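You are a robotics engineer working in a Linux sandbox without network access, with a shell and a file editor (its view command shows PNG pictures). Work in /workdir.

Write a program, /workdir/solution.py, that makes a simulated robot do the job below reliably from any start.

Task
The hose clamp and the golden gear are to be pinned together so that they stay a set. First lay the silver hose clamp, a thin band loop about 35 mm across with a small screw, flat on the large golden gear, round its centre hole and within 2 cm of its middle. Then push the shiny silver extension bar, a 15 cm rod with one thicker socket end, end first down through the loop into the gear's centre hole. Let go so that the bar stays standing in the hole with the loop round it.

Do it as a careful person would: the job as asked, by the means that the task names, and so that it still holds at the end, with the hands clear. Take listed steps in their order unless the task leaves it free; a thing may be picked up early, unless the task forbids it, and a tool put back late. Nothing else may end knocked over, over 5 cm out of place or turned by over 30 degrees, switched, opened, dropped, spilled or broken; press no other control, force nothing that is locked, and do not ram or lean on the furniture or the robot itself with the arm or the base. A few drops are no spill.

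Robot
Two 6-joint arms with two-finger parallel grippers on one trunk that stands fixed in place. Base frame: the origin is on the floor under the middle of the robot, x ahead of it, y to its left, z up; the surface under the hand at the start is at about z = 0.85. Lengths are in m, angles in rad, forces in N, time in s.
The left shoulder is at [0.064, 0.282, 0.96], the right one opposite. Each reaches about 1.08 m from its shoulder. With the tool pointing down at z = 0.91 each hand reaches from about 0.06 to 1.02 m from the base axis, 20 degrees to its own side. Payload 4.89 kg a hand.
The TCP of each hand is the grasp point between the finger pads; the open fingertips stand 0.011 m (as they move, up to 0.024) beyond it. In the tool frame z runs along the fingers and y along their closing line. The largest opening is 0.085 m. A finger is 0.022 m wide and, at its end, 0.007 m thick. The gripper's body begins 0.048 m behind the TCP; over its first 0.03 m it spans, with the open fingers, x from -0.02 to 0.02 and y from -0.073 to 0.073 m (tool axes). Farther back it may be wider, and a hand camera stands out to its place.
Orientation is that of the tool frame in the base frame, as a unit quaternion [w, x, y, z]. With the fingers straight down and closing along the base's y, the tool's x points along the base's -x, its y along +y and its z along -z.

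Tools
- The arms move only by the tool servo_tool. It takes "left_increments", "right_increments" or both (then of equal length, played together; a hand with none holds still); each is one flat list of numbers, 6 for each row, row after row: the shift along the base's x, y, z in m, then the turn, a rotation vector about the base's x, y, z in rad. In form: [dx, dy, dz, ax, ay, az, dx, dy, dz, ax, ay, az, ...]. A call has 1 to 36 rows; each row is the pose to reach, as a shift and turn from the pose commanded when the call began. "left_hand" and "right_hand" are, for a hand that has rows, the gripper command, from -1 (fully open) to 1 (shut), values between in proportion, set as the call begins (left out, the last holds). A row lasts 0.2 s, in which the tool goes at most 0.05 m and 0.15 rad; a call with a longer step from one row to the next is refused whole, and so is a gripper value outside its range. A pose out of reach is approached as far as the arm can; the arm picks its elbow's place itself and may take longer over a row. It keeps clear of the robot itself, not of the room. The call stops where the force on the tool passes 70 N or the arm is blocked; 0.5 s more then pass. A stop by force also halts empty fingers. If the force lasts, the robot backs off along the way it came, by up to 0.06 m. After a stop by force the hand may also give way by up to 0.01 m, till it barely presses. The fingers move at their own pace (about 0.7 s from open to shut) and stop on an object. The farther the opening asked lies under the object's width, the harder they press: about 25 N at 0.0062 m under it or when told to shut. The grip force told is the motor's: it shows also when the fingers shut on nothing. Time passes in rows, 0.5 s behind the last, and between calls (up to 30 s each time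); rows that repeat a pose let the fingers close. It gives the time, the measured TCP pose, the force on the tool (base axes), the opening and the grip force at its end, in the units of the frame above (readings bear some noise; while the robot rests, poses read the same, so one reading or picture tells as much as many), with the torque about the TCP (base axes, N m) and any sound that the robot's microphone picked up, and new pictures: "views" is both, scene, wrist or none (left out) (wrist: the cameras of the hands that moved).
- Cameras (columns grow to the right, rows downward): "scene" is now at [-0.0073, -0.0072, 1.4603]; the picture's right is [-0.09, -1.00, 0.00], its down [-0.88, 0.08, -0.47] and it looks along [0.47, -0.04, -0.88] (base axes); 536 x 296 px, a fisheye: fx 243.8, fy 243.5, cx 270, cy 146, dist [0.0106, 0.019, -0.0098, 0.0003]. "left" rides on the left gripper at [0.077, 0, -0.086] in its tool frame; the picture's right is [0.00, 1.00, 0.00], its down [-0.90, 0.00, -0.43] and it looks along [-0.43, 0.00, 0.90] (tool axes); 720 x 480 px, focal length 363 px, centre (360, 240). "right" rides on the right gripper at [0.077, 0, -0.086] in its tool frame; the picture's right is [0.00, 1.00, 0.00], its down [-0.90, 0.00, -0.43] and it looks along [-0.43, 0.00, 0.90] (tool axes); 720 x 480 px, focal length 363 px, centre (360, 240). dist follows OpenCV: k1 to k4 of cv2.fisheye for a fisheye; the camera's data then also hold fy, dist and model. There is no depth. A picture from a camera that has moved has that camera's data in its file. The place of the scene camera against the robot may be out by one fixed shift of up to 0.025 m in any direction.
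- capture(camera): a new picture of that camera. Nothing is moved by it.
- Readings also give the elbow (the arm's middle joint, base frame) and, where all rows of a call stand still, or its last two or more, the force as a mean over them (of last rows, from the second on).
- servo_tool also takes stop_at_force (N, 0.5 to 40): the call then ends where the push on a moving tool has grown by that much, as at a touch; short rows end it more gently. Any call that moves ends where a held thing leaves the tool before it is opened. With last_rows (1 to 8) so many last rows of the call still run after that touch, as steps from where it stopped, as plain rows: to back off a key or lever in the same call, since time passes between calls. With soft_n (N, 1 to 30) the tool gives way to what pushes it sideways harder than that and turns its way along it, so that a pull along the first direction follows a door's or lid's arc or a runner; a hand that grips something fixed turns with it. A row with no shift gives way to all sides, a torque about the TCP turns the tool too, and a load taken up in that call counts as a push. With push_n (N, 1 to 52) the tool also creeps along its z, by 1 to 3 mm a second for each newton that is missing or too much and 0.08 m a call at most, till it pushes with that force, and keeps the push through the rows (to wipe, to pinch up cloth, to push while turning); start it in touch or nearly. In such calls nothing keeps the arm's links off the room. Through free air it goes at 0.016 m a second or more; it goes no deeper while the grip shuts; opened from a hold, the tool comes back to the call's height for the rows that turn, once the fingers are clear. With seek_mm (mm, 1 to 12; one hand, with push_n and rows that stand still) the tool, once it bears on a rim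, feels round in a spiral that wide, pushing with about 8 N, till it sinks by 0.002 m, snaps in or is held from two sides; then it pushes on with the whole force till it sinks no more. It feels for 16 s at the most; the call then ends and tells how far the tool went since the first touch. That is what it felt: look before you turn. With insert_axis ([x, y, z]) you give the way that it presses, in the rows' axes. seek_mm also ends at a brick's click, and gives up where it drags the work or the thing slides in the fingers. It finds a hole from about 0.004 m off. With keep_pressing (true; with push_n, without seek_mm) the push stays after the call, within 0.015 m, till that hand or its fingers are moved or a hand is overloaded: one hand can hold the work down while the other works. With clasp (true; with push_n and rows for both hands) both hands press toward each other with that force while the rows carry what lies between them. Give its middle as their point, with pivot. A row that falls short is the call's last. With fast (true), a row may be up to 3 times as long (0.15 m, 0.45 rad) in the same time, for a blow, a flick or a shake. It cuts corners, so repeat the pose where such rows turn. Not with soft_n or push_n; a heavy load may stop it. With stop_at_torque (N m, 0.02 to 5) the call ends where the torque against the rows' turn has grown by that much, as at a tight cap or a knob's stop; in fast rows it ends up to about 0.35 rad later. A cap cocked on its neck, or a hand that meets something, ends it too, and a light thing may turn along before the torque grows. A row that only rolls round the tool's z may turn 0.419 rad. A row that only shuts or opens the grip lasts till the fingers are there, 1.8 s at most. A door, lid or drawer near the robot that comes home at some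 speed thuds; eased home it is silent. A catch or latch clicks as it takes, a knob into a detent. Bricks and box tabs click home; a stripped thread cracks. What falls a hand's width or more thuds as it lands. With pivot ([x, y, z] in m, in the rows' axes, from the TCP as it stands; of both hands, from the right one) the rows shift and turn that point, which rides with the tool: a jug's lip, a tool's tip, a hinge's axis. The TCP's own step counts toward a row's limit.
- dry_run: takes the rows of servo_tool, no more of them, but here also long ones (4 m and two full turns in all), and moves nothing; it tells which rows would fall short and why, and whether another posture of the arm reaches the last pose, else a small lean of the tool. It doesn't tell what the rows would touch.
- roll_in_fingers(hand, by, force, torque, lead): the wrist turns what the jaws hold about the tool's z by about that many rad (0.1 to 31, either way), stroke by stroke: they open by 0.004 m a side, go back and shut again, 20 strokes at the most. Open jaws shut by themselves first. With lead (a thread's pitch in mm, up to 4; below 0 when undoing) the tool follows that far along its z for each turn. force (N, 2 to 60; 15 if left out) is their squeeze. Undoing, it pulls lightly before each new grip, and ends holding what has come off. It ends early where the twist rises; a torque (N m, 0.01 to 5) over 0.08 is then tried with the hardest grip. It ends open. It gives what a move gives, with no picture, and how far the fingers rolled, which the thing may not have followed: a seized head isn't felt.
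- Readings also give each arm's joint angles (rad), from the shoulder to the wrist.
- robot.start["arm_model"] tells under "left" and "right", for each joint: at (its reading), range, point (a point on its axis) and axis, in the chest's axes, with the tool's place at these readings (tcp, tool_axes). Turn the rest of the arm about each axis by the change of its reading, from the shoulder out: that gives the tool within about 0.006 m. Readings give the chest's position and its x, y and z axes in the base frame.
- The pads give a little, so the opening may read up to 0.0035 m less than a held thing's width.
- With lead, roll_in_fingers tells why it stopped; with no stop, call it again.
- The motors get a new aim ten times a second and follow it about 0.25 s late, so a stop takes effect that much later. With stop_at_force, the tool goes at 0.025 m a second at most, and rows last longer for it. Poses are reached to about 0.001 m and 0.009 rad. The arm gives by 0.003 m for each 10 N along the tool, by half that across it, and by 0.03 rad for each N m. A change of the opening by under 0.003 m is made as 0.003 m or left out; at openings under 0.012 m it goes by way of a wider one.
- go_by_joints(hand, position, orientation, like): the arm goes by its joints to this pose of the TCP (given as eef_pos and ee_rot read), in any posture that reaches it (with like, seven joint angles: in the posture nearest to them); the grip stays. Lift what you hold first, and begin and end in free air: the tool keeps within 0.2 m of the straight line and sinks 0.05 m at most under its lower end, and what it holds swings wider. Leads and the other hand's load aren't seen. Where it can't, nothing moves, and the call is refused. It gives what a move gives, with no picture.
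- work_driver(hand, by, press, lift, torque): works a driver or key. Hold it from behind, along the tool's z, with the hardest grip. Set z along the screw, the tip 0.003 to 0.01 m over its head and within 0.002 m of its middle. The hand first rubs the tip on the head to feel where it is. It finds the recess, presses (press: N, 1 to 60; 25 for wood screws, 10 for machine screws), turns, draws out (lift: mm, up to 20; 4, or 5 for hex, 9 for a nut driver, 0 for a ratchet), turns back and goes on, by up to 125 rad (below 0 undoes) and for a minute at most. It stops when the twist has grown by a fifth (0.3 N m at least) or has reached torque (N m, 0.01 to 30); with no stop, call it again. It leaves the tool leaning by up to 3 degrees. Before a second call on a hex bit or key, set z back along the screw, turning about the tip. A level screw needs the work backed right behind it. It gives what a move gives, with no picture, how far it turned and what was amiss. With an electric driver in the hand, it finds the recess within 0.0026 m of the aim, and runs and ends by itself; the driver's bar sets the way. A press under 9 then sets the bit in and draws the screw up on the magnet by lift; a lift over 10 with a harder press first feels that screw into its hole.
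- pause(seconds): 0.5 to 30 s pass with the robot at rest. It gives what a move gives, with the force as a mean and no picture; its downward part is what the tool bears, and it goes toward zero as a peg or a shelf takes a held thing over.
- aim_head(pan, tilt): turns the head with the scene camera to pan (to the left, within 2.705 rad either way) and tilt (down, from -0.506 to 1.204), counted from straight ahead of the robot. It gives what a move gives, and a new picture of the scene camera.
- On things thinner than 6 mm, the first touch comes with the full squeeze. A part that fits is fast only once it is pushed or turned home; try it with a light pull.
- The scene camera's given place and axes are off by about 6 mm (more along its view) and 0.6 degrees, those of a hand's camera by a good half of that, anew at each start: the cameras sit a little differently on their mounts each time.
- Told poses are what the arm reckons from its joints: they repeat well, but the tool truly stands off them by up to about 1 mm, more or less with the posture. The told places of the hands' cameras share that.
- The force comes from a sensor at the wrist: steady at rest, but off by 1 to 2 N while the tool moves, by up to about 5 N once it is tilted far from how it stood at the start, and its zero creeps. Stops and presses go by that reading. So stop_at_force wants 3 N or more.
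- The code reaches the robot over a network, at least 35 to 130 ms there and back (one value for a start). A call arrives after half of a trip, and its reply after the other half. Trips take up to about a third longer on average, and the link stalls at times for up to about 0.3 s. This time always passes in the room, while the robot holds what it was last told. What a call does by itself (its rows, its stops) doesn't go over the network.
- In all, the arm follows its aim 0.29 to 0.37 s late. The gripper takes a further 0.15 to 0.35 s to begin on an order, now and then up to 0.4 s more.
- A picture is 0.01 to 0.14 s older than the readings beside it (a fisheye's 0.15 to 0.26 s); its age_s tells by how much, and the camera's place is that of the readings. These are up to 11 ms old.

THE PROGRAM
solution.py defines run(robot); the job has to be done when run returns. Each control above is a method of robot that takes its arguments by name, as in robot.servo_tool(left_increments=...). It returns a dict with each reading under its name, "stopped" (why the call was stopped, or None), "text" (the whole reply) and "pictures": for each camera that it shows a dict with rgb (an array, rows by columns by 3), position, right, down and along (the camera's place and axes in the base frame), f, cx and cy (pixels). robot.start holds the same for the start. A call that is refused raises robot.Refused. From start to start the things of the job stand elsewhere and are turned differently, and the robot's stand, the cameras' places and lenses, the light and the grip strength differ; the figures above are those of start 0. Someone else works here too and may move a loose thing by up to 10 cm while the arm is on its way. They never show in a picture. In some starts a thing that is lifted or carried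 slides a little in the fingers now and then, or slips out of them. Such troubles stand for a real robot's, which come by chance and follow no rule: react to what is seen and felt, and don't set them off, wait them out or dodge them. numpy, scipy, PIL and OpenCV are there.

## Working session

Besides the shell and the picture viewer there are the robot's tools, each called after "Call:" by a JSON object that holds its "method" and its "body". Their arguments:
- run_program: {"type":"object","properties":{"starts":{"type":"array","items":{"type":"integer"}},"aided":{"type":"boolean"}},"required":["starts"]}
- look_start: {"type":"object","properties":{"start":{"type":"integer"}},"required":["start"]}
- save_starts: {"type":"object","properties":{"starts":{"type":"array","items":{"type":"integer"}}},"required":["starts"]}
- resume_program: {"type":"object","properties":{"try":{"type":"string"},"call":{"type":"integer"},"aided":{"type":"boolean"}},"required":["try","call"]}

Start 0 reads:
clock: 0.0
left_eef_pos: [0.6028, 0.3011, 1.0948]
left_ee_rot: [0.0, 0.0, 1.0, 0.0]
left_wrist_force: [0.0, 0.0, 0.0]
left_moment: [0.0, 0.0, 0.0]
left_opening: 0.0853
left_gripper_force: 0.0
left_joint angles: [-0.028, 0.117, 0.0, 1.571, 1.688, 1.571, -0.028]
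left_elbow: [0.1101, 0.414, 1.3819]
right_eef_pos: [0.577, -0.1701, 1.1079]
right_ee_rot: [0.0, 0.0, 1.0, 0.001]
right_wrist_force: [0.0, 0.0, 0.0]
right_moment: [0.0, 0.0, 0.0]
right_opening: 0.0853
right_gripper_force: 0.1
right_joint angles: [0.215, 0.161, 0.0, 1.485, 1.646, 1.569, 0.215]
right_elbow: [0.1251, -0.3991, 1.3802]
chest position: [-0.0001, 0.0001, 0.9598]
chest axes: [[1.0, -0.0002, 0.0], [0.0002, 1.0, 0.0], [0.0, 0.0, 1.0]]
head pan, tilt: [-0.091, 1.079]
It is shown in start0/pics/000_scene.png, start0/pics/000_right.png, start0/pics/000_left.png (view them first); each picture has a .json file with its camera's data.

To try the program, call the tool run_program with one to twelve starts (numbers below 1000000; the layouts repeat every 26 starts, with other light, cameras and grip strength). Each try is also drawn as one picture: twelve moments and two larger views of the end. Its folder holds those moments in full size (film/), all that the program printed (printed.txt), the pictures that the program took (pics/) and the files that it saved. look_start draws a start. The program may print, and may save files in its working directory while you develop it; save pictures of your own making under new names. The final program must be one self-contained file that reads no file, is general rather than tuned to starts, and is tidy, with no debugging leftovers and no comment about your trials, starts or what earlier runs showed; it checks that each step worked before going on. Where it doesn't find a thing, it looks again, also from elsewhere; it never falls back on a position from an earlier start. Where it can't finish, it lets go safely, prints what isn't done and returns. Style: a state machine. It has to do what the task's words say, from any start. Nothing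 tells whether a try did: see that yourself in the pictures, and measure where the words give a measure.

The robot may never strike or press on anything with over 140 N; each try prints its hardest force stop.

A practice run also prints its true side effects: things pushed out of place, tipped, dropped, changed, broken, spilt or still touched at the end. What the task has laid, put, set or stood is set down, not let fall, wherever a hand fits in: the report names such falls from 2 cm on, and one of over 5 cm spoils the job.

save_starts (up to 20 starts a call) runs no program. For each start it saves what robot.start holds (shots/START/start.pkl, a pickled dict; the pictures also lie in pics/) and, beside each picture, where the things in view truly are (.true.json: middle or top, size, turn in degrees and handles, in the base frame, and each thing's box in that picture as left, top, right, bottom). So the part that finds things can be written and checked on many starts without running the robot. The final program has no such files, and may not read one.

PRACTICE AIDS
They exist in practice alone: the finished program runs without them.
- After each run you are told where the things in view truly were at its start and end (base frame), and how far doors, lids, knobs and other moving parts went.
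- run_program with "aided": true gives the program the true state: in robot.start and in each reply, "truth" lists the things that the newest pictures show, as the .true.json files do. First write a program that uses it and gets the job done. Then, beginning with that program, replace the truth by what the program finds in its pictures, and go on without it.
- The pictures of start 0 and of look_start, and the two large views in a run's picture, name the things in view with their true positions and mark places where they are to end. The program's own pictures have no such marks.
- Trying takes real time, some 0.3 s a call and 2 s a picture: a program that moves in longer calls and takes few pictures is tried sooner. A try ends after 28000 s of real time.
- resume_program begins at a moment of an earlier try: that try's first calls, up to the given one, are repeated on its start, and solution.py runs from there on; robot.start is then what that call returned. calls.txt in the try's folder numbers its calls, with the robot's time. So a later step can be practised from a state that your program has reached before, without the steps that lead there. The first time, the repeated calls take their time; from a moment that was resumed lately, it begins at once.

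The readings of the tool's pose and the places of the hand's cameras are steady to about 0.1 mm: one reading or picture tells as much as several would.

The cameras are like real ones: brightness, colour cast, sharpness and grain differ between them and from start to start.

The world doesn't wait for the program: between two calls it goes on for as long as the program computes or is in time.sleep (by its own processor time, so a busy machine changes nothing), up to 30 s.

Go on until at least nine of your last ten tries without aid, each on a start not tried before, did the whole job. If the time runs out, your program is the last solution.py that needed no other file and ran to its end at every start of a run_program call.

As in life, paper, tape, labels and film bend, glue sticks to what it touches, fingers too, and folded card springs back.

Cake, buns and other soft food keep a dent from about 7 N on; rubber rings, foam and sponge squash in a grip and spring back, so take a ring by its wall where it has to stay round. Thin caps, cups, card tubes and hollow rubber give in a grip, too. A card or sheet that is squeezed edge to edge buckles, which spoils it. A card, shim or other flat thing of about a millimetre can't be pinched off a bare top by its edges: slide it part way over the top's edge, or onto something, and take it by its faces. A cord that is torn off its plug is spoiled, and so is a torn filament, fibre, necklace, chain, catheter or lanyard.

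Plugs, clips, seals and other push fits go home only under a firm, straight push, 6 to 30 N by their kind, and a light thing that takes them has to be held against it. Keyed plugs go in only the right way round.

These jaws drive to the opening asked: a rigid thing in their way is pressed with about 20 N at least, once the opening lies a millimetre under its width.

```bash
cd /workdir; ls -laR . | head -50; for f in start0/pics/*.json; do echo $f; cat $f; echo; done; nproc; python3 -c "import cv2, scipy, numpy; print(cv2.__version__, scipy.__version__, numpy.__version__)"
```

```text
.:
total 16
drwxr-xr-x  4 agent agent 4096 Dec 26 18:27 .
drwxr-xr-x 22 root  root  4096 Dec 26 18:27 ..
drwxr-xr-x  2 agent agent 4096 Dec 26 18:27 pics
drwxr-xr-x  3 agent agent 4096 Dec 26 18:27 start0

./pics:
total 8
drwxr-xr-x 2 agent agent 4096 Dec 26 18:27 .
drwxr-xr-x 4 agent agent 4096 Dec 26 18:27 ..

./start0:
total 12
drwxr-xr-x 3 agent agent 4096 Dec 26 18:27 .
drwxr-xr-x 4 agent agent 4096 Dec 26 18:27 ..
drwxr-xr-x 2 agent agent 4096 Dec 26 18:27 pics

./start0/pics:
total 1064
drwxr-xr-x 2 agent agent   4096 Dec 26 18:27 .
drwxr-xr-x 3 agent agent   4096 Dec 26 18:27 ..
-rw-r--r-- 1 agent agent    197 Jan  1  1970 000_left.json
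-rw-r--r-- 1 agent agent 369558 Jan  1  1970 000_left.png
-rw-r--r-- 1 agent agent    197 Jan  1  1970 000_right.json
-rw-r--r-- 1 agent agent 446019 Jan  1  1970 000_right.png
-rw-r--r-- 1 agent agent    276 Jan  1  1970 000_scene.json
-rw-r--r-- 1 agent agent 246432 Jan  1  1970 000_scene.png
start0/pics/000_left.json
{"position": [0.5256, 0.3025, 1.1801], "right": [-0.0001, 1.0, -0.0017], "down": [0.9019, 0.0008, 0.4319], "along": [0.4319, -0.0015, -0.9019], "f": 362.8, "cx": 360.0, "cy": 240.0, "age_s": 0.042}
start0/pics/000_right.json
{"position": [0.5011, -0.1703, 1.1941], "right": [-0.0012, 1.0, -0.0004], "down": [0.9028, 0.0011, 0.4301], "along": [0.4301, 0.0002, -0.9028], "f": 362.8, "cx": 360.0, "cy": 240.0, "age_s": 0.045}
start0/pics/000_scene.json
{"position": [-0.0073, -0.0072, 1.4603], "right": [-0.0903, -0.9959, 0.0], "down": [-0.8779, 0.0796, -0.4721], "along": [0.4702, -0.0427, -0.8815], "f": 243.8, "cx": 270.0, "cy": 146.0, "fy": 243.5, "dist": [0.0106, 0.019, -0.0098, 0.0003], "model": "fisheye", "age_s": 0.233}
2
4.12.0 1.16.1 2.3.5
```

View /workdir/start0/pics/000_scene.png

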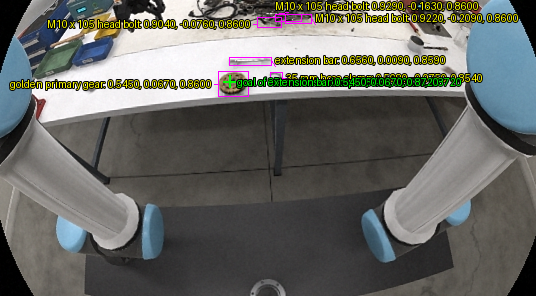

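View /workdir/start0/pics/000_right.png

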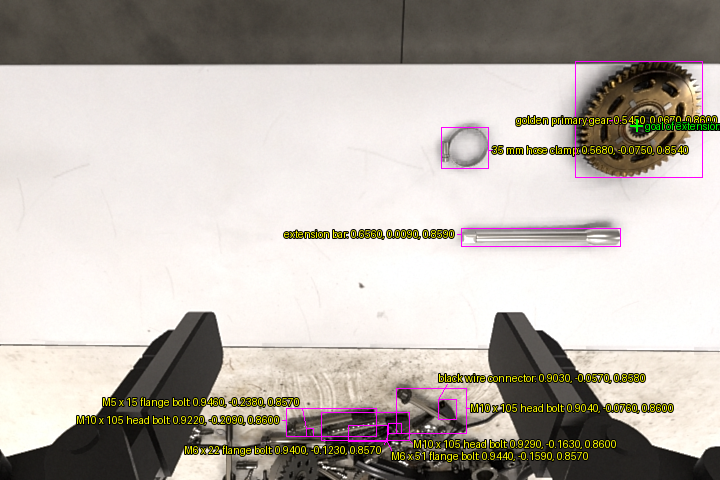

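View /workdir/start0/pics/000_left.png

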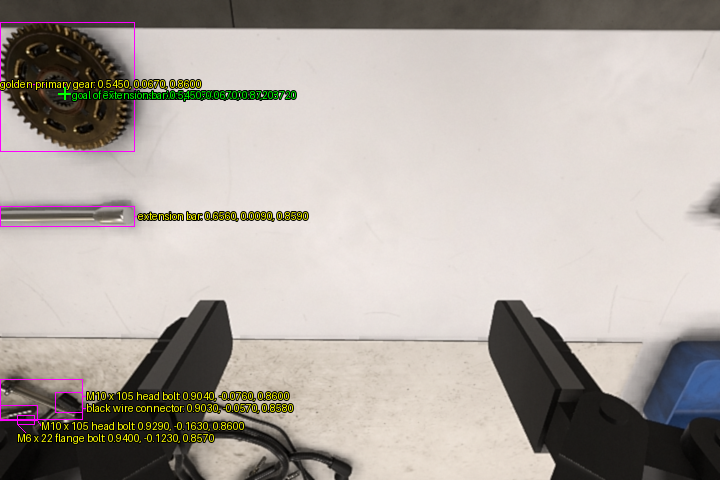

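Call:
{"method": "save_starts", "body": {"starts": [0,1,2,3,4,5,6,7,8,9,10,11,12,13,14,15,16,17,18,19]}}

```text
shots/0: start.pkl, pics/000_scene.true.json, pics/000_right.true.json, pics/000_left.true.json
shots/1: start.pkl, pics/000_scene.true.json, pics/000_right.true.json, pics/000_left.true.json
shots/2: start.pkl, pics/000_scene.true.json, pics/000_right.true.json, pics/000_left.true.json
shots/3: start.pkl, pics/000_scene.true.json, pics/000_right.true.json, pics/000_left.true.json
shots/4: start.pkl, pics/000_scene.true.json, pics/000_right.true.json, pics/000_left.true.json
shots/5: start.pkl, pics/000_scene.true.json, pics/000_right.true.json, pics/000_left.true.json
shots/6: start.pkl, pics/000_scene.true.json, pics/000_right.true.json, pics/000_left.true.json
shots/7: start.pkl, pics/000_scene.true.json, pics/000_right.true.json, pics/000_left.true.json
shots/8: start.pkl, pics/000_scene.true.json, pics/000_right.true.json, pics/000_left.true.json
shots/9: start.pkl, pics/000_scene.true.json, pics/000_right.true.json, pics/000_left.true.json
shots/10: start.pkl, pics/000_scene.true.json, pics/000_right.true.json, pics/000_left.true.json
shots/11: start.pkl, pics/000_scene.true.json, pics/000_right.true.json, pics/000_left.true.json
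shots/12: start.pkl, pics/000_scene.true.json, pics/000_right.true.json, pics/000_left.true.json
shots/13: start.pkl, pics/000_scene.true.json, pics/000_right.true.json, pics/000_left.true.json
shots/14: start.pkl, pics/000_scene.true.json, pics/000_right.true.json, pics/000_left.true.json
shots/15: start.pkl, pics/000_scene.true.json, pics/000_right.true.json, pics/000_left.true.json
shots/16: start.pkl, pics/000_scene.true.json, pics/000_right.true.json, pics/000_left.true.json
shots/17: start.pkl, pics/000_scene.true.json, pics/000_right.true.json, pics/000_left.true.json
shots/18: start.pkl, pics/000_scene.true.json, pics/000_right.true.json, pics/000_left.true.json
shots/19: start.pkl, pics/000_scene.true.json, pics/000_right.true.json, pics/000_left.true.json
```

Call:
{"method": "save_starts", "body": {"starts": [20,21,22,23,24,25]}}

```text
shots/20: start.pkl, pics/000_scene.true.json, pics/000_right.true.json, pics/000_left.true.json
shots/21: start.pkl, pics/000_scene.true.json, pics/000_right.true.json, pics/000_left.true.json
shots/22: start.pkl, pics/000_scene.true.json, pics/000_right.true.json, pics/000_left.true.json
shots/23: start.pkl, pics/000_scene.true.json, pics/000_right.true.json, pics/000_left.true.json
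shots/24: start.pkl, pics/000_scene.true.json, pics/000_right.true.json, pics/000_left.true.json
shots/25: start.pkl, pics/000_scene.true.json, pics/000_right.true.json, pics/000_left.true.json
```

```bash
cd /workdir; ls -R shots/0; cat shots/0/pics/000_right.true.json; echo; python3 -c "
import pickle,pprint
d=pickle.load(open('shots/0/start.pkl','rb'))
for k,v in d.items():
    if k=='pictures':
        for c,p in v.items():
            print(c,{a:(b if a!='rgb' else b.shape) for a,b in p.items()})
    else: print(k,repr(v))
"
```

```text
shots/0:
pics
start.pkl

shots/0/pics:
000_left.json
000_left.png
000_left.true.json
000_right.json
000_right.png
000_right.true.json
000_scene.json
000_scene.png
000_scene.true.json
{"time_s": 0.0, "things": [{"name": "35 mm hose clamp", "centre": [0.568, -0.075, 0.854], "size": [0.041, 0.034, 0.008], "yaw": -85.0, "tilt": 0, "foot_top_z": [0.85, 0.858], "box": [441, 127, 488, 168]}, {"name": "golden primary gear", "centre": [0.545, 0.067, 0.86], "size": [0.093, 0.09, 0.021], "yaw": 151.0, "tilt": 0, "foot_top_z": [0.85, 0.871], "box": [575, 61, 702, 177]}, {"name": "extension bar", "centre": [0.656, 0.009, 0.859], "size": [0.15, 0.018, 0.019], "yaw": -89.0, "tilt": 0, "foot_top_z": [0.85, 0.869], "box": [461, 228, 620, 246]}, {"name": "M10 x 105 head bolt", "centre": [0.904, -0.076, 0.86], "size": [0.117, 0.019, 0.019], "yaw": -129.0, "tilt": 30, "foot_top_z": [0.845, 0.875], "box": [396, 388, 466, 433]}, {"name": "black wire connector", "centre": [0.903, -0.057, 0.858], "size": [0.026, 0.012, 0.009], "yaw": -141.0, "tilt": 90, "foot_top_z": [0.852, 0.864], "box": [438, 399, 456, 419]}, {"name": "M10 x 105 head bolt", "centre": [0.922, -0.209, 0.86], "size": [0.119, 0.019, 0.019], "yaw": -77.0, "tilt": 2, "foot_top_z": [0.848, 0.872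], "box": [286, 408, 376, 436]}, {"name": "M10 x 105 head bolt", "centre": [0.929, -0.163, 0.86], "size": [0.117, 0.019, 0.019], "yaw": -77.0, "tilt": 18, "foot_top_z": [0.845, 0.875], "box": [321, 412, 409, 440]}, {"name": "M6 x 22 flange bolt", "centre": [0.94, -0.123, 0.857], "size": [0.028, 0.012, 0.012], "yaw": -153.0, "tilt": 53, "foot_top_z": [0.847, 0.868], "box": [388, 423, 401, 433]}, {"name": "M6 x 51 flange bolt", "centre": [0.944, -0.159, 0.857], "size": [0.057, 0.012, 0.012], "yaw": -63.0, "tilt": 72, "foot_top_z": [0.848, 0.866], "box": [348, 425, 387, 441]}, {"name": "M5 x 15 flange bolt", "centre": [0.946, -0.238, 0.857], "size": [0.02, 0.01, 0.01], "yaw": -178.0, "tilt": 55, "foot_top_z": [0.848, 0.865], "box": [306, 428, 313, 436]}]}
stopped None
text 'clock: 0.0\nleft_eef_pos: [0.6028, 0.3011, 1.0948]\nleft_ee_rot: [0.0, 0.0, 1.0, 0.0]\nleft_wrist_force: [0.0, 0.0, 0.0]\nleft_moment: [0.0, 0.0, 0.0]\nleft_opening: 0.0853\nleft_gripper_force: 0.0\nleft_joint angles: [-0.028, 0.117, 0.0, 1.571, 1.688, 1.571, -0.028]\nleft_elbow: [0.1101, 0.414, 1.3819]\nright_eef_pos: [0.577, -0.1701, 1.1079]\nright_ee_rot: [0.0, 0.0, 1.0, 0.001]\nright_wrist_force: [0.0, 0.0, 0.0]\nright_moment: [0.0, 0.0, 0.0]\nright_opening: 0.0853\nright_gripper_force: 0.1\nright_joint angles: [0.215, 0.161, 0.0, 1.485, 1.646, 1.569, 0.215]\nright_elbow: [0.1251, -0.3991, 1.3802]\nchest position: [-0.0001, 0.0001, 0.9598]\nchest axes: [[1.0, -0.0002, 0.0], [0.0002, 1.0, 0.0], [0.0, 0.0, 1.0]]\nhead pan, tilt: [-0.091, 1.079]'
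clock 0.0
left_eef_pos [0.6028, 0.3011, 1.0948]
left_ee_rot [0.0, 0.0, 1.0, 0.0]
left_wrist_force [0.0, 0.0, 0.0]
left_moment [0.0, 0.0, 0.0]
left_opening 0.0853
left_gripper_force 0.0
left_joint angles [-0.028, 0.117, 0.0, 1.571, 1.688, 1.571, -0.028]
left_elbow [0.1101, 0.414, 1.3819]
right_eef_pos [0.577, -0.1701, 1.1079]
right_ee_rot [0.0, 0.0, 1.0, 0.001]
right_wrist_force [0.0, 0.0, 0.0]
right_moment [0.0, 0.0, 0.0]
right_opening 0.0853
right_gripper_force 0.1
right_joint angles [0.215, 0.161, 0.0, 1.485, 1.646, 1.569, 0.215]
right_elbow [0.1251, -0.3991, 1.3802]
chest position [-0.0001, 0.0001, 0.9598]
chest axes [[1.0, -0.0002, 0.0], [0.0002, 1.0, 0.0], [0.0, 0.0, 1.0]]
head pan, tilt [-0.091, 1.079]
scene {'position': array([-0.0073, -0.0072,  1.4603]), 'right': array([-0.0903, -0.9959,  0.    ]), 'down': array([-0.8779,  0.0796, -0.4721]), 'along': array([ 0.4702, -0.0427, -0.8815]), 'f': 243.8, 'cx': 270.0, 'cy': 146.0, 'fy': 243.5, 'dist': array([ 0.0106,  0.019 , -0.0098,  0.0003]), 'model': 'fisheye', 'age_s': 0.233, 'rgb': (296, 536, 3)}
right {'position': array([ 0.5011, -0.1703,  1.1941]), 'right': array([-1.2e-03,  1.0e+00, -4.0e-04]), 'down': array([0.9028, 0.0011, 0.4301]), 'along': array([ 4.301e-01,  2.000e-04, -9.028e-01]), 'f': 362.8, 'cx': 360.0, 'cy': 240.0, 'age_s': 0.045, 'rgb': (480, 720, 3)}
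left {'position': array([0.5256, 0.3025, 1.1801]), 'right': array([-1.0e-04,  1.0e+00, -1.7e-03]), 'down': array([9.019e-01, 8.000e-04, 4.319e-01]), 'along': array([ 0.4319, -0.0015, -0.9019]), 'f': 362.8, 'cx': 360.0, 'cy': 240.0, 'age_s': 0.042, 'rgb': (480, 720, 3)}
arm_model {'left': {'at': [-0.0281, 0.11694, 0.0, 1.56992, 1.68773, 1.57045, -0.02845], 'range': [[-2.96706, 2.96706], [-1.65806, 1.95477], [0.0, 0.0], [0.03491, 2.86234], [-1.15192, 4.76475], [-2.96706, 2.96706], [-3.05433, 3.05433]], 'point': [[0.06, 0.42, 0.0], [0.0639, 0.2821, 0.0], [0.0639, 0.2821, 0.0], [0.1097, 0.4144, 0.4221], [0.499, 0.4253, 0.3767], [0.5025, 0.2984, 0.3767], [0.6026, 0.3011, 0.2768]], 'axis': [[0.0, 0.0, -1.0], [-0.0281, 0.9996, 0.0], [0.0, 0.0, 0.0], [-0.0281, 0.9996, 0.0], [0.0281, -0.9996, 0.0], [0.9996, 0.0281, 0.0008], [-0.0009, 0.0004, 1.0]], 'slides': [False, False, False, False, False, False, False], 'tcp': [0.6027, 0.3011, 0.1347], 'tool_axes': [[-1.0, 0.0004, -0.0009], [0.0004, 1.0, -0.0004], [0.0009, -0.0004, -1.0]]}, 'right': {'at': [0.21433, 0.15987, 0.0, 1.48615, 1.64532, 1.56975, 0.2138], 'range': [[-2.96706, 2.96706], [-1.65806, 1.95477], [0.0, 0.0], [0.03491, 2.86234], [-1.15192, 4.76475], [-2.96706, 2.96706], [-3.05433, 3.05433]], 'point': [[0.06, -0.42, 0.0], [0.0307, -0.2852, 0.0], [0.0307, -0.2852, 0.0], [0.1246, -0.3988, 0.4196], [0.5065, -0.3156, 0.3902], [0.4795, -0.1915, 0.3902], [0.5772, -0.1702, 0.2901]], 'axis': [[0.0, 0.0, 1.0], [-0.2127, 0.9771, 0.0], [0.0, 0.0, 0.0], [-0.2127, 0.9771, 0.0], [0.2127, -0.9771, 0.0], [-0.9771, -0.2127, 0.0006], [-0.0008, 0.0009, -1.0]], 'slides': [False, False, False, False, False, False, False], 'tcp': [0.5771, -0.17, 0.1481], 'tool_axes': [[-1.0, -0.0005, 0.0008], [-0.0005, 1.0, 0.0009], [-0.0008, 0.0009, -1.0]]}}
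```

```bash
cd /workdir; cat > summ.py <<'E'
import json,pickle,glob
import numpy as np, cv2
for s in range(26):
    th={}
    seen={}
    for c in ['scene','left','right']:
        for t in json.load(open(f'shots/{s}/pics/000_{c}.true.json'))['things']:
            th.setdefault(t['name'],t); seen.setdefault(t['name'],[]).append(c[0])
    d=pickle.load(open(f'shots/{s}/start.pkl','rb'))
    print(s,d['left_eef_pos'],d['right_eef_pos'],d['head pan, tilt'], d['pictures']['left']['f'])
    for n in th:
        if n in('35 mm hose clamp','golden primary gear','extension bar'):
            t=th[n];print('   ',n,t['centre'],t['size'],t['yaw'],t['tilt'],t['foot_top_z'],seen[n])
    print('    others',[(n,th[n]['centre'][:2]) for n in th if n not in('35 mm hose clamp','golden primary gear','extension bar') and th[n]['centre'][0]<0.85])
for k in range(0,26,7):
    rows=[]
    for s in range(k,min(26,k+7)):
        ims=[cv2.resize(cv2.imread(f'shots/{s}/pics/000_{c}.png'),(w,280),interpolation=cv2.INTER_AREA) for c,w in [('scene',507),('right',420),('left',420)]]
        r=np.hstack(ims);cv2.putText(r,str(s),(5,25),0,1,(0,0,255),2);rows.append(r)
    cv2.imwrite(f'/tmp/m{k}.png',np.vstack(rows))
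E
python3 summ.py
```

```text
0 [0.6028, 0.3011, 1.0948] [0.577, -0.1701, 1.1079] [-0.091, 1.079] 362.8
    35 mm hose clamp [0.568, -0.075, 0.854] [0.041, 0.034, 0.008] -85.0 0 [0.85, 0.858] ['s', 'l', 'r']
    golden primary gear [0.545, 0.067, 0.86] [0.093, 0.09, 0.021] 151.0 0 [0.85, 0.871] ['s', 'l', 'r']
    extension bar [0.656, 0.009, 0.859] [0.15, 0.018, 0.019] -89.0 0 [0.85, 0.869] ['s', 'l', 'r']
    others []
1 [0.4612, 0.1095, 1.1622] [0.4956, -0.2616, 1.1812] [-0.344, 1.11] 362.8
    35 mm hose clamp [0.694, 0.167, 0.854] [0.041, 0.034, 0.008] 168.0 0 [0.85, 0.858] ['s', 'l', 'r']
    golden primary gear [0.614, -0.081, 0.86] [0.093, 0.09, 0.021] 15.0 0 [0.85, 0.871] ['s', 'l', 'r']
    extension bar [0.595, -0.43, 0.859] [0.15, 0.018, 0.019] 119.0 0 [0.85, 0.869] ['s', 'l', 'r']
    others []
2 [0.483, 0.2835, 1.1871] [0.53, -0.1819, 1.1721] [-0.021, 0.712] 362.8
    35 mm hose clamp [0.754, 0.026, 0.854] [0.041, 0.034, 0.008] -70.0 0 [0.85, 0.858] ['s', 'l', 'r']
    golden primary gear [0.645, 0.19, 0.86] [0.093, 0.09, 0.021] 177.0 0 [0.85, 0.871] ['s', 'l', 'r']
    extension bar [0.656, 0.008, 0.859] [0.15, 0.018, 0.019] -123.0 0 [0.85, 0.869] ['s', 'l', 'r']
    others []
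3 [0.5354, 0.1675, 1.1242] [0.5175, -0.2152, 1.1259] [-0.087, 0.841] 362.8
    35 mm hose clamp [0.793, 0.178, 0.854] [0.041, 0.034, 0.008] -75.0 0 [0.85, 0.858] ['s', 'l', 'r']
    golden primary gear [0.607, -0.15, 0.86] [0.093, 0.09, 0.021] 139.0 0 [0.85, 0.871] ['s', 'l', 'r']
    extension bar [0.665, -0.047, 0.859] [0.15, 0.018, 0.019] -172.0 0 [0.85, 0.869] ['s', 'l', 'r']
    others []
4 [0.4704, 0.305, 1.1486] [0.5478, -0.1187, 1.1398] [0.154, 0.979] 362.8
    35 mm hose clamp [0.654, 0.294, 0.854] [0.041, 0.034, 0.008] -7.0 0 [0.85, 0.858] ['s', 'l', 'r']
    golden primary gear [0.603, 0.064, 0.86] [0.093, 0.09, 0.021] 66.0 0 [0.85, 0.871] ['s', 'l', 'r']
    extension bar [0.608, -0.195, 0.859] [0.15, 0.018, 0.019] 161.0 4 [0.849, 0.869] ['s', 'l', 'r']
    others []
5 [0.6234, 0.344, 1.1225] [0.5414, -0.1457, 1.1218] [-0.091, 0.902] 362.8
    35 mm hose clamp [0.678, 0.34, 0.854] [0.041, 0.034, 0.008] 33.0 0 [0.85, 0.858] ['s', 'l', 'r']
    golden primary gear [0.546, 0.066, 0.86] [0.093, 0.09, 0.021] 179.0 0 [0.85, 0.871] ['s', 'l', 'r']
    extension bar [0.616, -0.144, 0.859] [0.15, 0.018, 0.019] -94.0 0 [0.85, 0.869] ['s', 'l', 'r']
    others []
6 [0.4932, 0.3854, 1.1832] [0.471, -0.0573, 1.1621] [0.065, 0.471] 362.8
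    35 mm hose clamp [0.692, 0.282, 0.854] [0.041, 0.034, 0.008] 63.0 0 [0.85, 0.858] ['s', 'l', 'r']
    golden primary gear [0.52, 0.153, 0.86] [0.093, 0.09, 0.021] 35.0 0 [0.85, 0.871] ['s', 'l', 'r']
    extension bar [0.611, -0.135, 0.859] [0.15, 0.018, 0.019] -43.0 0 [0.85, 0.869] ['s', 'l', 'r']
    others []
7 [0.6497, 0.268, 1.0842] [0.5307, -0.2944, 1.1122] [-0.232, 0.988] 362.8
    35 mm hose clamp [0.567, 0.208, 0.854] [0.041, 0.034, 0.008] -158.0 0 [0.85, 0.858] ['s', 'l', 'r']
    golden primary gear [0.677, -0.033, 0.86] [0.093, 0.09, 0.021] 6.0 0 [0.85, 0.871] ['s', 'l', 'r']
    extension bar [0.668, -0.39, 0.859] [0.15, 0.018, 0.019] -144.0 0 [0.85, 0.869] ['s', 'l', 'r']
    others [('M6 x 25 flange bolt', [0.846, -0.388])]
8 [0.5183, 0.2136, 1.1023] [0.6634, -0.3495, 1.0923] [0.145, 1.021] 362.8
    35 mm hose clamp [0.673, 0.268, 0.854] [0.041, 0.034, 0.008] 120.0 0 [0.85, 0.858] ['s', 'l', 'r']
    golden primary gear [0.598, -0.103, 0.86] [0.093, 0.09, 0.021] -146.0 0 [0.85, 0.871] ['s', 'l', 'r']
    extension bar [0.65, -0.287, 0.859] [0.15, 0.018, 0.019] 14.0 0 [0.85, 0.869] ['s', 'l', 'r']
    others [('steel oil cup', [0.8, -0.66])]
9 [0.4692, 0.0696, 1.1501] [0.5702, -0.4412, 1.1643] [-0.663, 1.014] 362.8
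    35 mm hose clamp [0.745, -0.018, 0.854] [0.041, 0.034, 0.008] -96.0 0 [0.85, 0.858] ['s', 'l', 'r']
    golden primary gear [0.633, -0.174, 0.86] [0.093, 0.09, 0.021] 163.0 0 [0.85, 0.871] ['s', 'l', 'r']
    extension bar [0.769, -0.139, 0.859] [0.15, 0.018, 0.019] 118.0 0 [0.85, 0.869] ['s', 'l', 'r']
    others []
10 [0.5706, 0.2325, 1.1026] [0.5343, -0.1689, 1.109] [0.01, 1.002] 362.8
    35 mm hose clamp [0.673, 0.392, 0.854] [0.041, 0.034, 0.008] 98.0 0 [0.85, 0.858] ['s', 'l', 'r']
    golden primary gear [0.593, -0.023, 0.86] [0.093, 0.09, 0.021] 42.0 0 [0.85, 0.871] ['s', 'l', 'r']
    extension bar [0.536, -0.24, 0.859] [0.15, 0.018, 0.019] 56.0 0 [0.85, 0.869] ['s', 'l', 'r']
    others []
11 [0.6368, 0.4212, 1.0826] [0.5487, -0.114, 1.092] [-0.218, 0.417] 362.8
    35 mm hose clamp [0.727, 0.4, 0.854] [0.041, 0.034, 0.008] 9.0 0 [0.85, 0.858] ['s', 'l', 'r']
    golden primary gear [0.583, 0.192, 0.86] [0.093, 0.09, 0.021] 54.0 0 [0.85, 0.871] ['s', 'l', 'r']
    extension bar [0.644, -0.202, 0.859] [0.15, 0.018, 0.019] 118.0 0 [0.85, 0.869] ['s', 'l', 'r']
    others []
12 [0.5835, 0.1681, 1.1339] [0.5412, -0.255, 1.1568] [-0.187, 0.503] 362.8
    35 mm hose clamp [0.601, 0.188, 0.854] [0.041, 0.034, 0.008] 35.0 0 [0.85, 0.858] ['s', 'l', 'r']
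    golden primary gear [0.711, -0.008, 0.86] [0.093, 0.09, 0.021] -131.0 0 [0.85, 0.871] ['s', 'l', 'r']
    extension bar [0.723, -0.288, 0.859] [0.15, 0.018, 0.019] 41.0 0 [0.85, 0.869] ['s', 'l', 'r']
    others [('M6 x 25 flange bolt', [0.846, -0.338])]
13 [0.4738, 0.0176, 1.101] [0.598, -0.4596, 1.1427] [0.131, 0.787] 362.8
    35 mm hose clamp [0.486, -0.026, 0.854] [0.041, 0.034, 0.008] 10.0 0 [0.85, 0.858] ['s', 'l', 'r']
    golden primary gear [0.505, -0.135, 0.86] [0.093, 0.09, 0.021] 97.0 0 [0.85, 0.871] ['s', 'l', 'r']
    extension bar [0.602, -0.331, 0.859] [0.15, 0.018, 0.019] 82.0 0 [0.85, 0.869] ['s', 'l', 'r']
    others [('M6 x 25 flange bolt', [0.796, -0.438]), ('steel oil cup', [0.7, -0.71])]
14 [0.542, 0.1448, 1.0878] [0.5794, -0.2794, 1.1173] [0.14, 1.072] 362.8
    35 mm hose clamp [0.524, 0.331, 0.854] [0.041, 0.034, 0.008] -20.0 0 [0.85, 0.858] ['s', 'l', 'r']
    golden primary gear [0.595, -0.1, 0.86] [0.093, 0.09, 0.021] -79.0 0 [0.85, 0.871] ['s', 'l', 'r']
    extension bar [0.707, -0.293, 0.859] [0.15, 0.018, 0.019] -39.0 0 [0.85, 0.869] ['s', 'l', 'r']
    others [('M6 x 25 flange bolt', [0.846, -0.338]), ('steel oil cup', [0.75, -0.61])]
15 [0.5059, 0.2414, 1.17] [0.5404, -0.1494, 1.0951] [0.056, 0.518] 362.8
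    35 mm hose clamp [0.761, 0.346, 0.854] [0.041, 0.034, 0.008] -171.0 0 [0.85, 0.858] ['s', 'l', 'r']
    golden primary gear [0.644, -0.01, 0.86] [0.093, 0.09, 0.021] 35.0 0 [0.85, 0.871] ['s', 'l', 'r']
    extension bar [0.771, -0.079, 0.859] [0.15, 0.018, 0.019] -64.0 0 [0.85, 0.869] ['s', 'l', 'r']
    others []
16 [0.5489, 0.1138, 1.1328] [0.5365, -0.3908, 1.1487] [0.101, 0.422] 362.8
    35 mm hose clamp [0.641, 0.104, 0.854] [0.041, 0.034, 0.008] 67.0 0 [0.85, 0.858] ['s', 'l', 'r']
    golden primary gear [0.682, -0.137, 0.86] [0.093, 0.09, 0.021] 97.0 0 [0.85, 0.871] ['s', 'l', 'r']
    extension bar [0.562, -0.185, 0.859] [0.15, 0.018, 0.019] 131.0 0 [0.85, 0.869] ['s', 'l', 'r']
    others [('steel oil cup', [0.75, -0.61]), ('M6 x 25 flange bolt', [0.846, -0.338])]
17 [0.57, 0.3539, 1.0976] [0.5457, -0.2372, 1.1088] [-0.253, 0.834] 362.8
    35 mm hose clamp [0.633, 0.295, 0.854] [0.041, 0.034, 0.008] 126.0 0 [0.85, 0.858] ['s', 'l', 'r']
    golden primary gear [0.698, 0.018, 0.86] [0.093, 0.09, 0.021] -134.0 0 [0.85, 0.871] ['s', 'l', 'r']
    extension bar [0.579, -0.167, 0.859] [0.15, 0.018, 0.019] -131.0 0 [0.85, 0.869] ['s', 'l', 'r']
    others [('M6 x 25 flange bolt', [0.796, -0.388])]
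18 [0.5128, 0.2261, 1.1629] [0.6109, -0.2902, 1.0997] [-0.391, 0.559] 362.8
    35 mm hose clamp [0.485, 0.132, 0.854] [0.041, 0.034, 0.008] 123.0 0 [0.85, 0.858] ['s', 'l', 'r']
    golden primary gear [0.684, 0.096, 0.86] [0.093, 0.09, 0.021] -110.0 0 [0.85, 0.871] ['s', 'l', 'r']
    extension bar [0.572, -0.271, 0.859] [0.15, 0.018, 0.019] -93.0 0 [0.85, 0.869] ['s', 'l', 'r']
    others [('M6 x 25 flange bolt', [0.796, -0.338]), ('steel oil cup', [0.7, -0.61])]
19 [0.5263, 0.1934, 1.1824] [0.5298, -0.183, 1.153] [-0.063, 0.494] 362.8
    35 mm hose clamp [0.477, 0.045, 0.854] [0.041, 0.034, 0.008] 56.0 0 [0.85, 0.858] ['s', 'l', 'r']
    golden primary gear [0.494, 0.179, 0.86] [0.093, 0.09, 0.021] 68.0 0 [0.85, 0.871] ['s', 'l', 'r']
    extension bar [0.602, -0.339, 0.859] [0.15, 0.018, 0.019] 74.0 0 [0.85, 0.869] ['s', 'l', 'r']
    others [('M6 x 25 flange bolt', [0.796, -0.338])]
20 [0.5187, 0.2139, 1.1678] [0.5917, -0.2064, 1.1099] [-0.202, 1.035] 362.8
    35 mm hose clamp [0.611, 0.374, 0.854] [0.041, 0.034, 0.008] 117.0 0 [0.85, 0.858] ['s', 'l', 'r']
    golden primary gear [0.624, -0.048, 0.86] [0.093, 0.09, 0.021] -96.0 0 [0.85, 0.871] ['s', 'l', 'r']
    extension bar [0.722, -0.171, 0.859] [0.15, 0.018, 0.019] 14.0 0 [0.85, 0.869] ['s', 'l', 'r']
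    others [('M6 x 25 flange bolt', [0.846, -0.338])]
21 [0.4743, 0.0182, 1.1127] [0.631, -0.4745, 1.1034] [-0.187, 0.606] 362.8
    35 mm hose clamp [0.54, 0.026, 0.854] [0.041, 0.034, 0.008] 31.0 0 [0.85, 0.858] ['s', 'l', 'r']
    golden primary gear [0.609, -0.274, 0.86] [0.093, 0.09, 0.021] -177.0 0 [0.85, 0.871] ['s', 'l', 'r']
    extension bar [0.669, -0.173, 0.859] [0.15, 0.018, 0.019] 158.0 0 [0.85, 0.869] ['s', 'l', 'r']
    others [('M6 x 25 flange bolt', [0.846, -0.438]), ('steel oil cup', [0.75, -0.71])]
22 [0.6412, 0.3102, 1.1012] [0.5507, -0.1078, 1.1003] [0.227, 1.171] 362.8
    35 mm hose clamp [0.529, 0.307, 0.854] [0.041, 0.034, 0.008] -38.0 0 [0.85, 0.858] ['s', 'l', 'r']
    golden primary gear [0.56, 0.054, 0.86] [0.093, 0.09, 0.021] -13.0 0 [0.85, 0.871] ['s', 'l', 'r']
    extension bar [0.689, -0.147, 0.859] [0.15, 0.018, 0.019] -129.0 0 [0.85, 0.869] ['s', 'l', 'r']
    others []
23 [0.5915, 0.4325, 1.1618] [0.5449, -0.1306, 1.1115] [0.234, 0.485] 362.8
    35 mm hose clamp [0.634, 0.418, 0.854] [0.041, 0.034, 0.008] -3.0 0 [0.85, 0.858] ['s', 'l', 'r']
    golden primary gear [0.545, 0.106, 0.86] [0.093, 0.09, 0.021] -96.0 0 [0.85, 0.871] ['s', 'l', 'r']
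    extension bar [0.626, -0.132, 0.859] [0.15, 0.018, 0.019] 54.0 0 [0.85, 0.869] ['s', 'l', 'r']
    others []
24 [0.5174, 0.2161, 1.1107] [0.5022, -0.2494, 1.1764] [-0.03, 0.929] 362.8
    35 mm hose clamp [0.57, 0.138, 0.854] [0.041, 0.034, 0.008] -2.0 0 [0.85, 0.858] ['s', 'l', 'r']
    golden primary gear [0.534, 0.006, 0.86] [0.093, 0.09, 0.021] -146.0 0 [0.85, 0.871] ['s', 'l', 'r']
    extension bar [0.551, -0.211, 0.859] [0.15, 0.018, 0.019] 128.0 0 [0.85, 0.869] ['s', 'l', 'r']
    others []
25 [0.5512, 0.1018, 1.0831] [0.5194, -0.4671, 1.0889] [-0.312, 0.421] 362.8
    35 mm hose clamp [0.702, 0.193, 0.854] [0.041, 0.034, 0.008] 60.0 0 [0.85, 0.858] ['s', 'l', 'r']
    golden primary gear [0.651, -0.235, 0.86] [0.093, 0.09, 0.021] 105.0 0 [0.85, 0.871] ['s', 'l', 'r']
    extension bar [0.681, -0.457, 0.859] [0.15, 0.018, 0.019] -92.0 0 [0.85, 0.869] ['s', 'l', 'r']
    others [('steel oil cup', [0.8, -0.71])]
```

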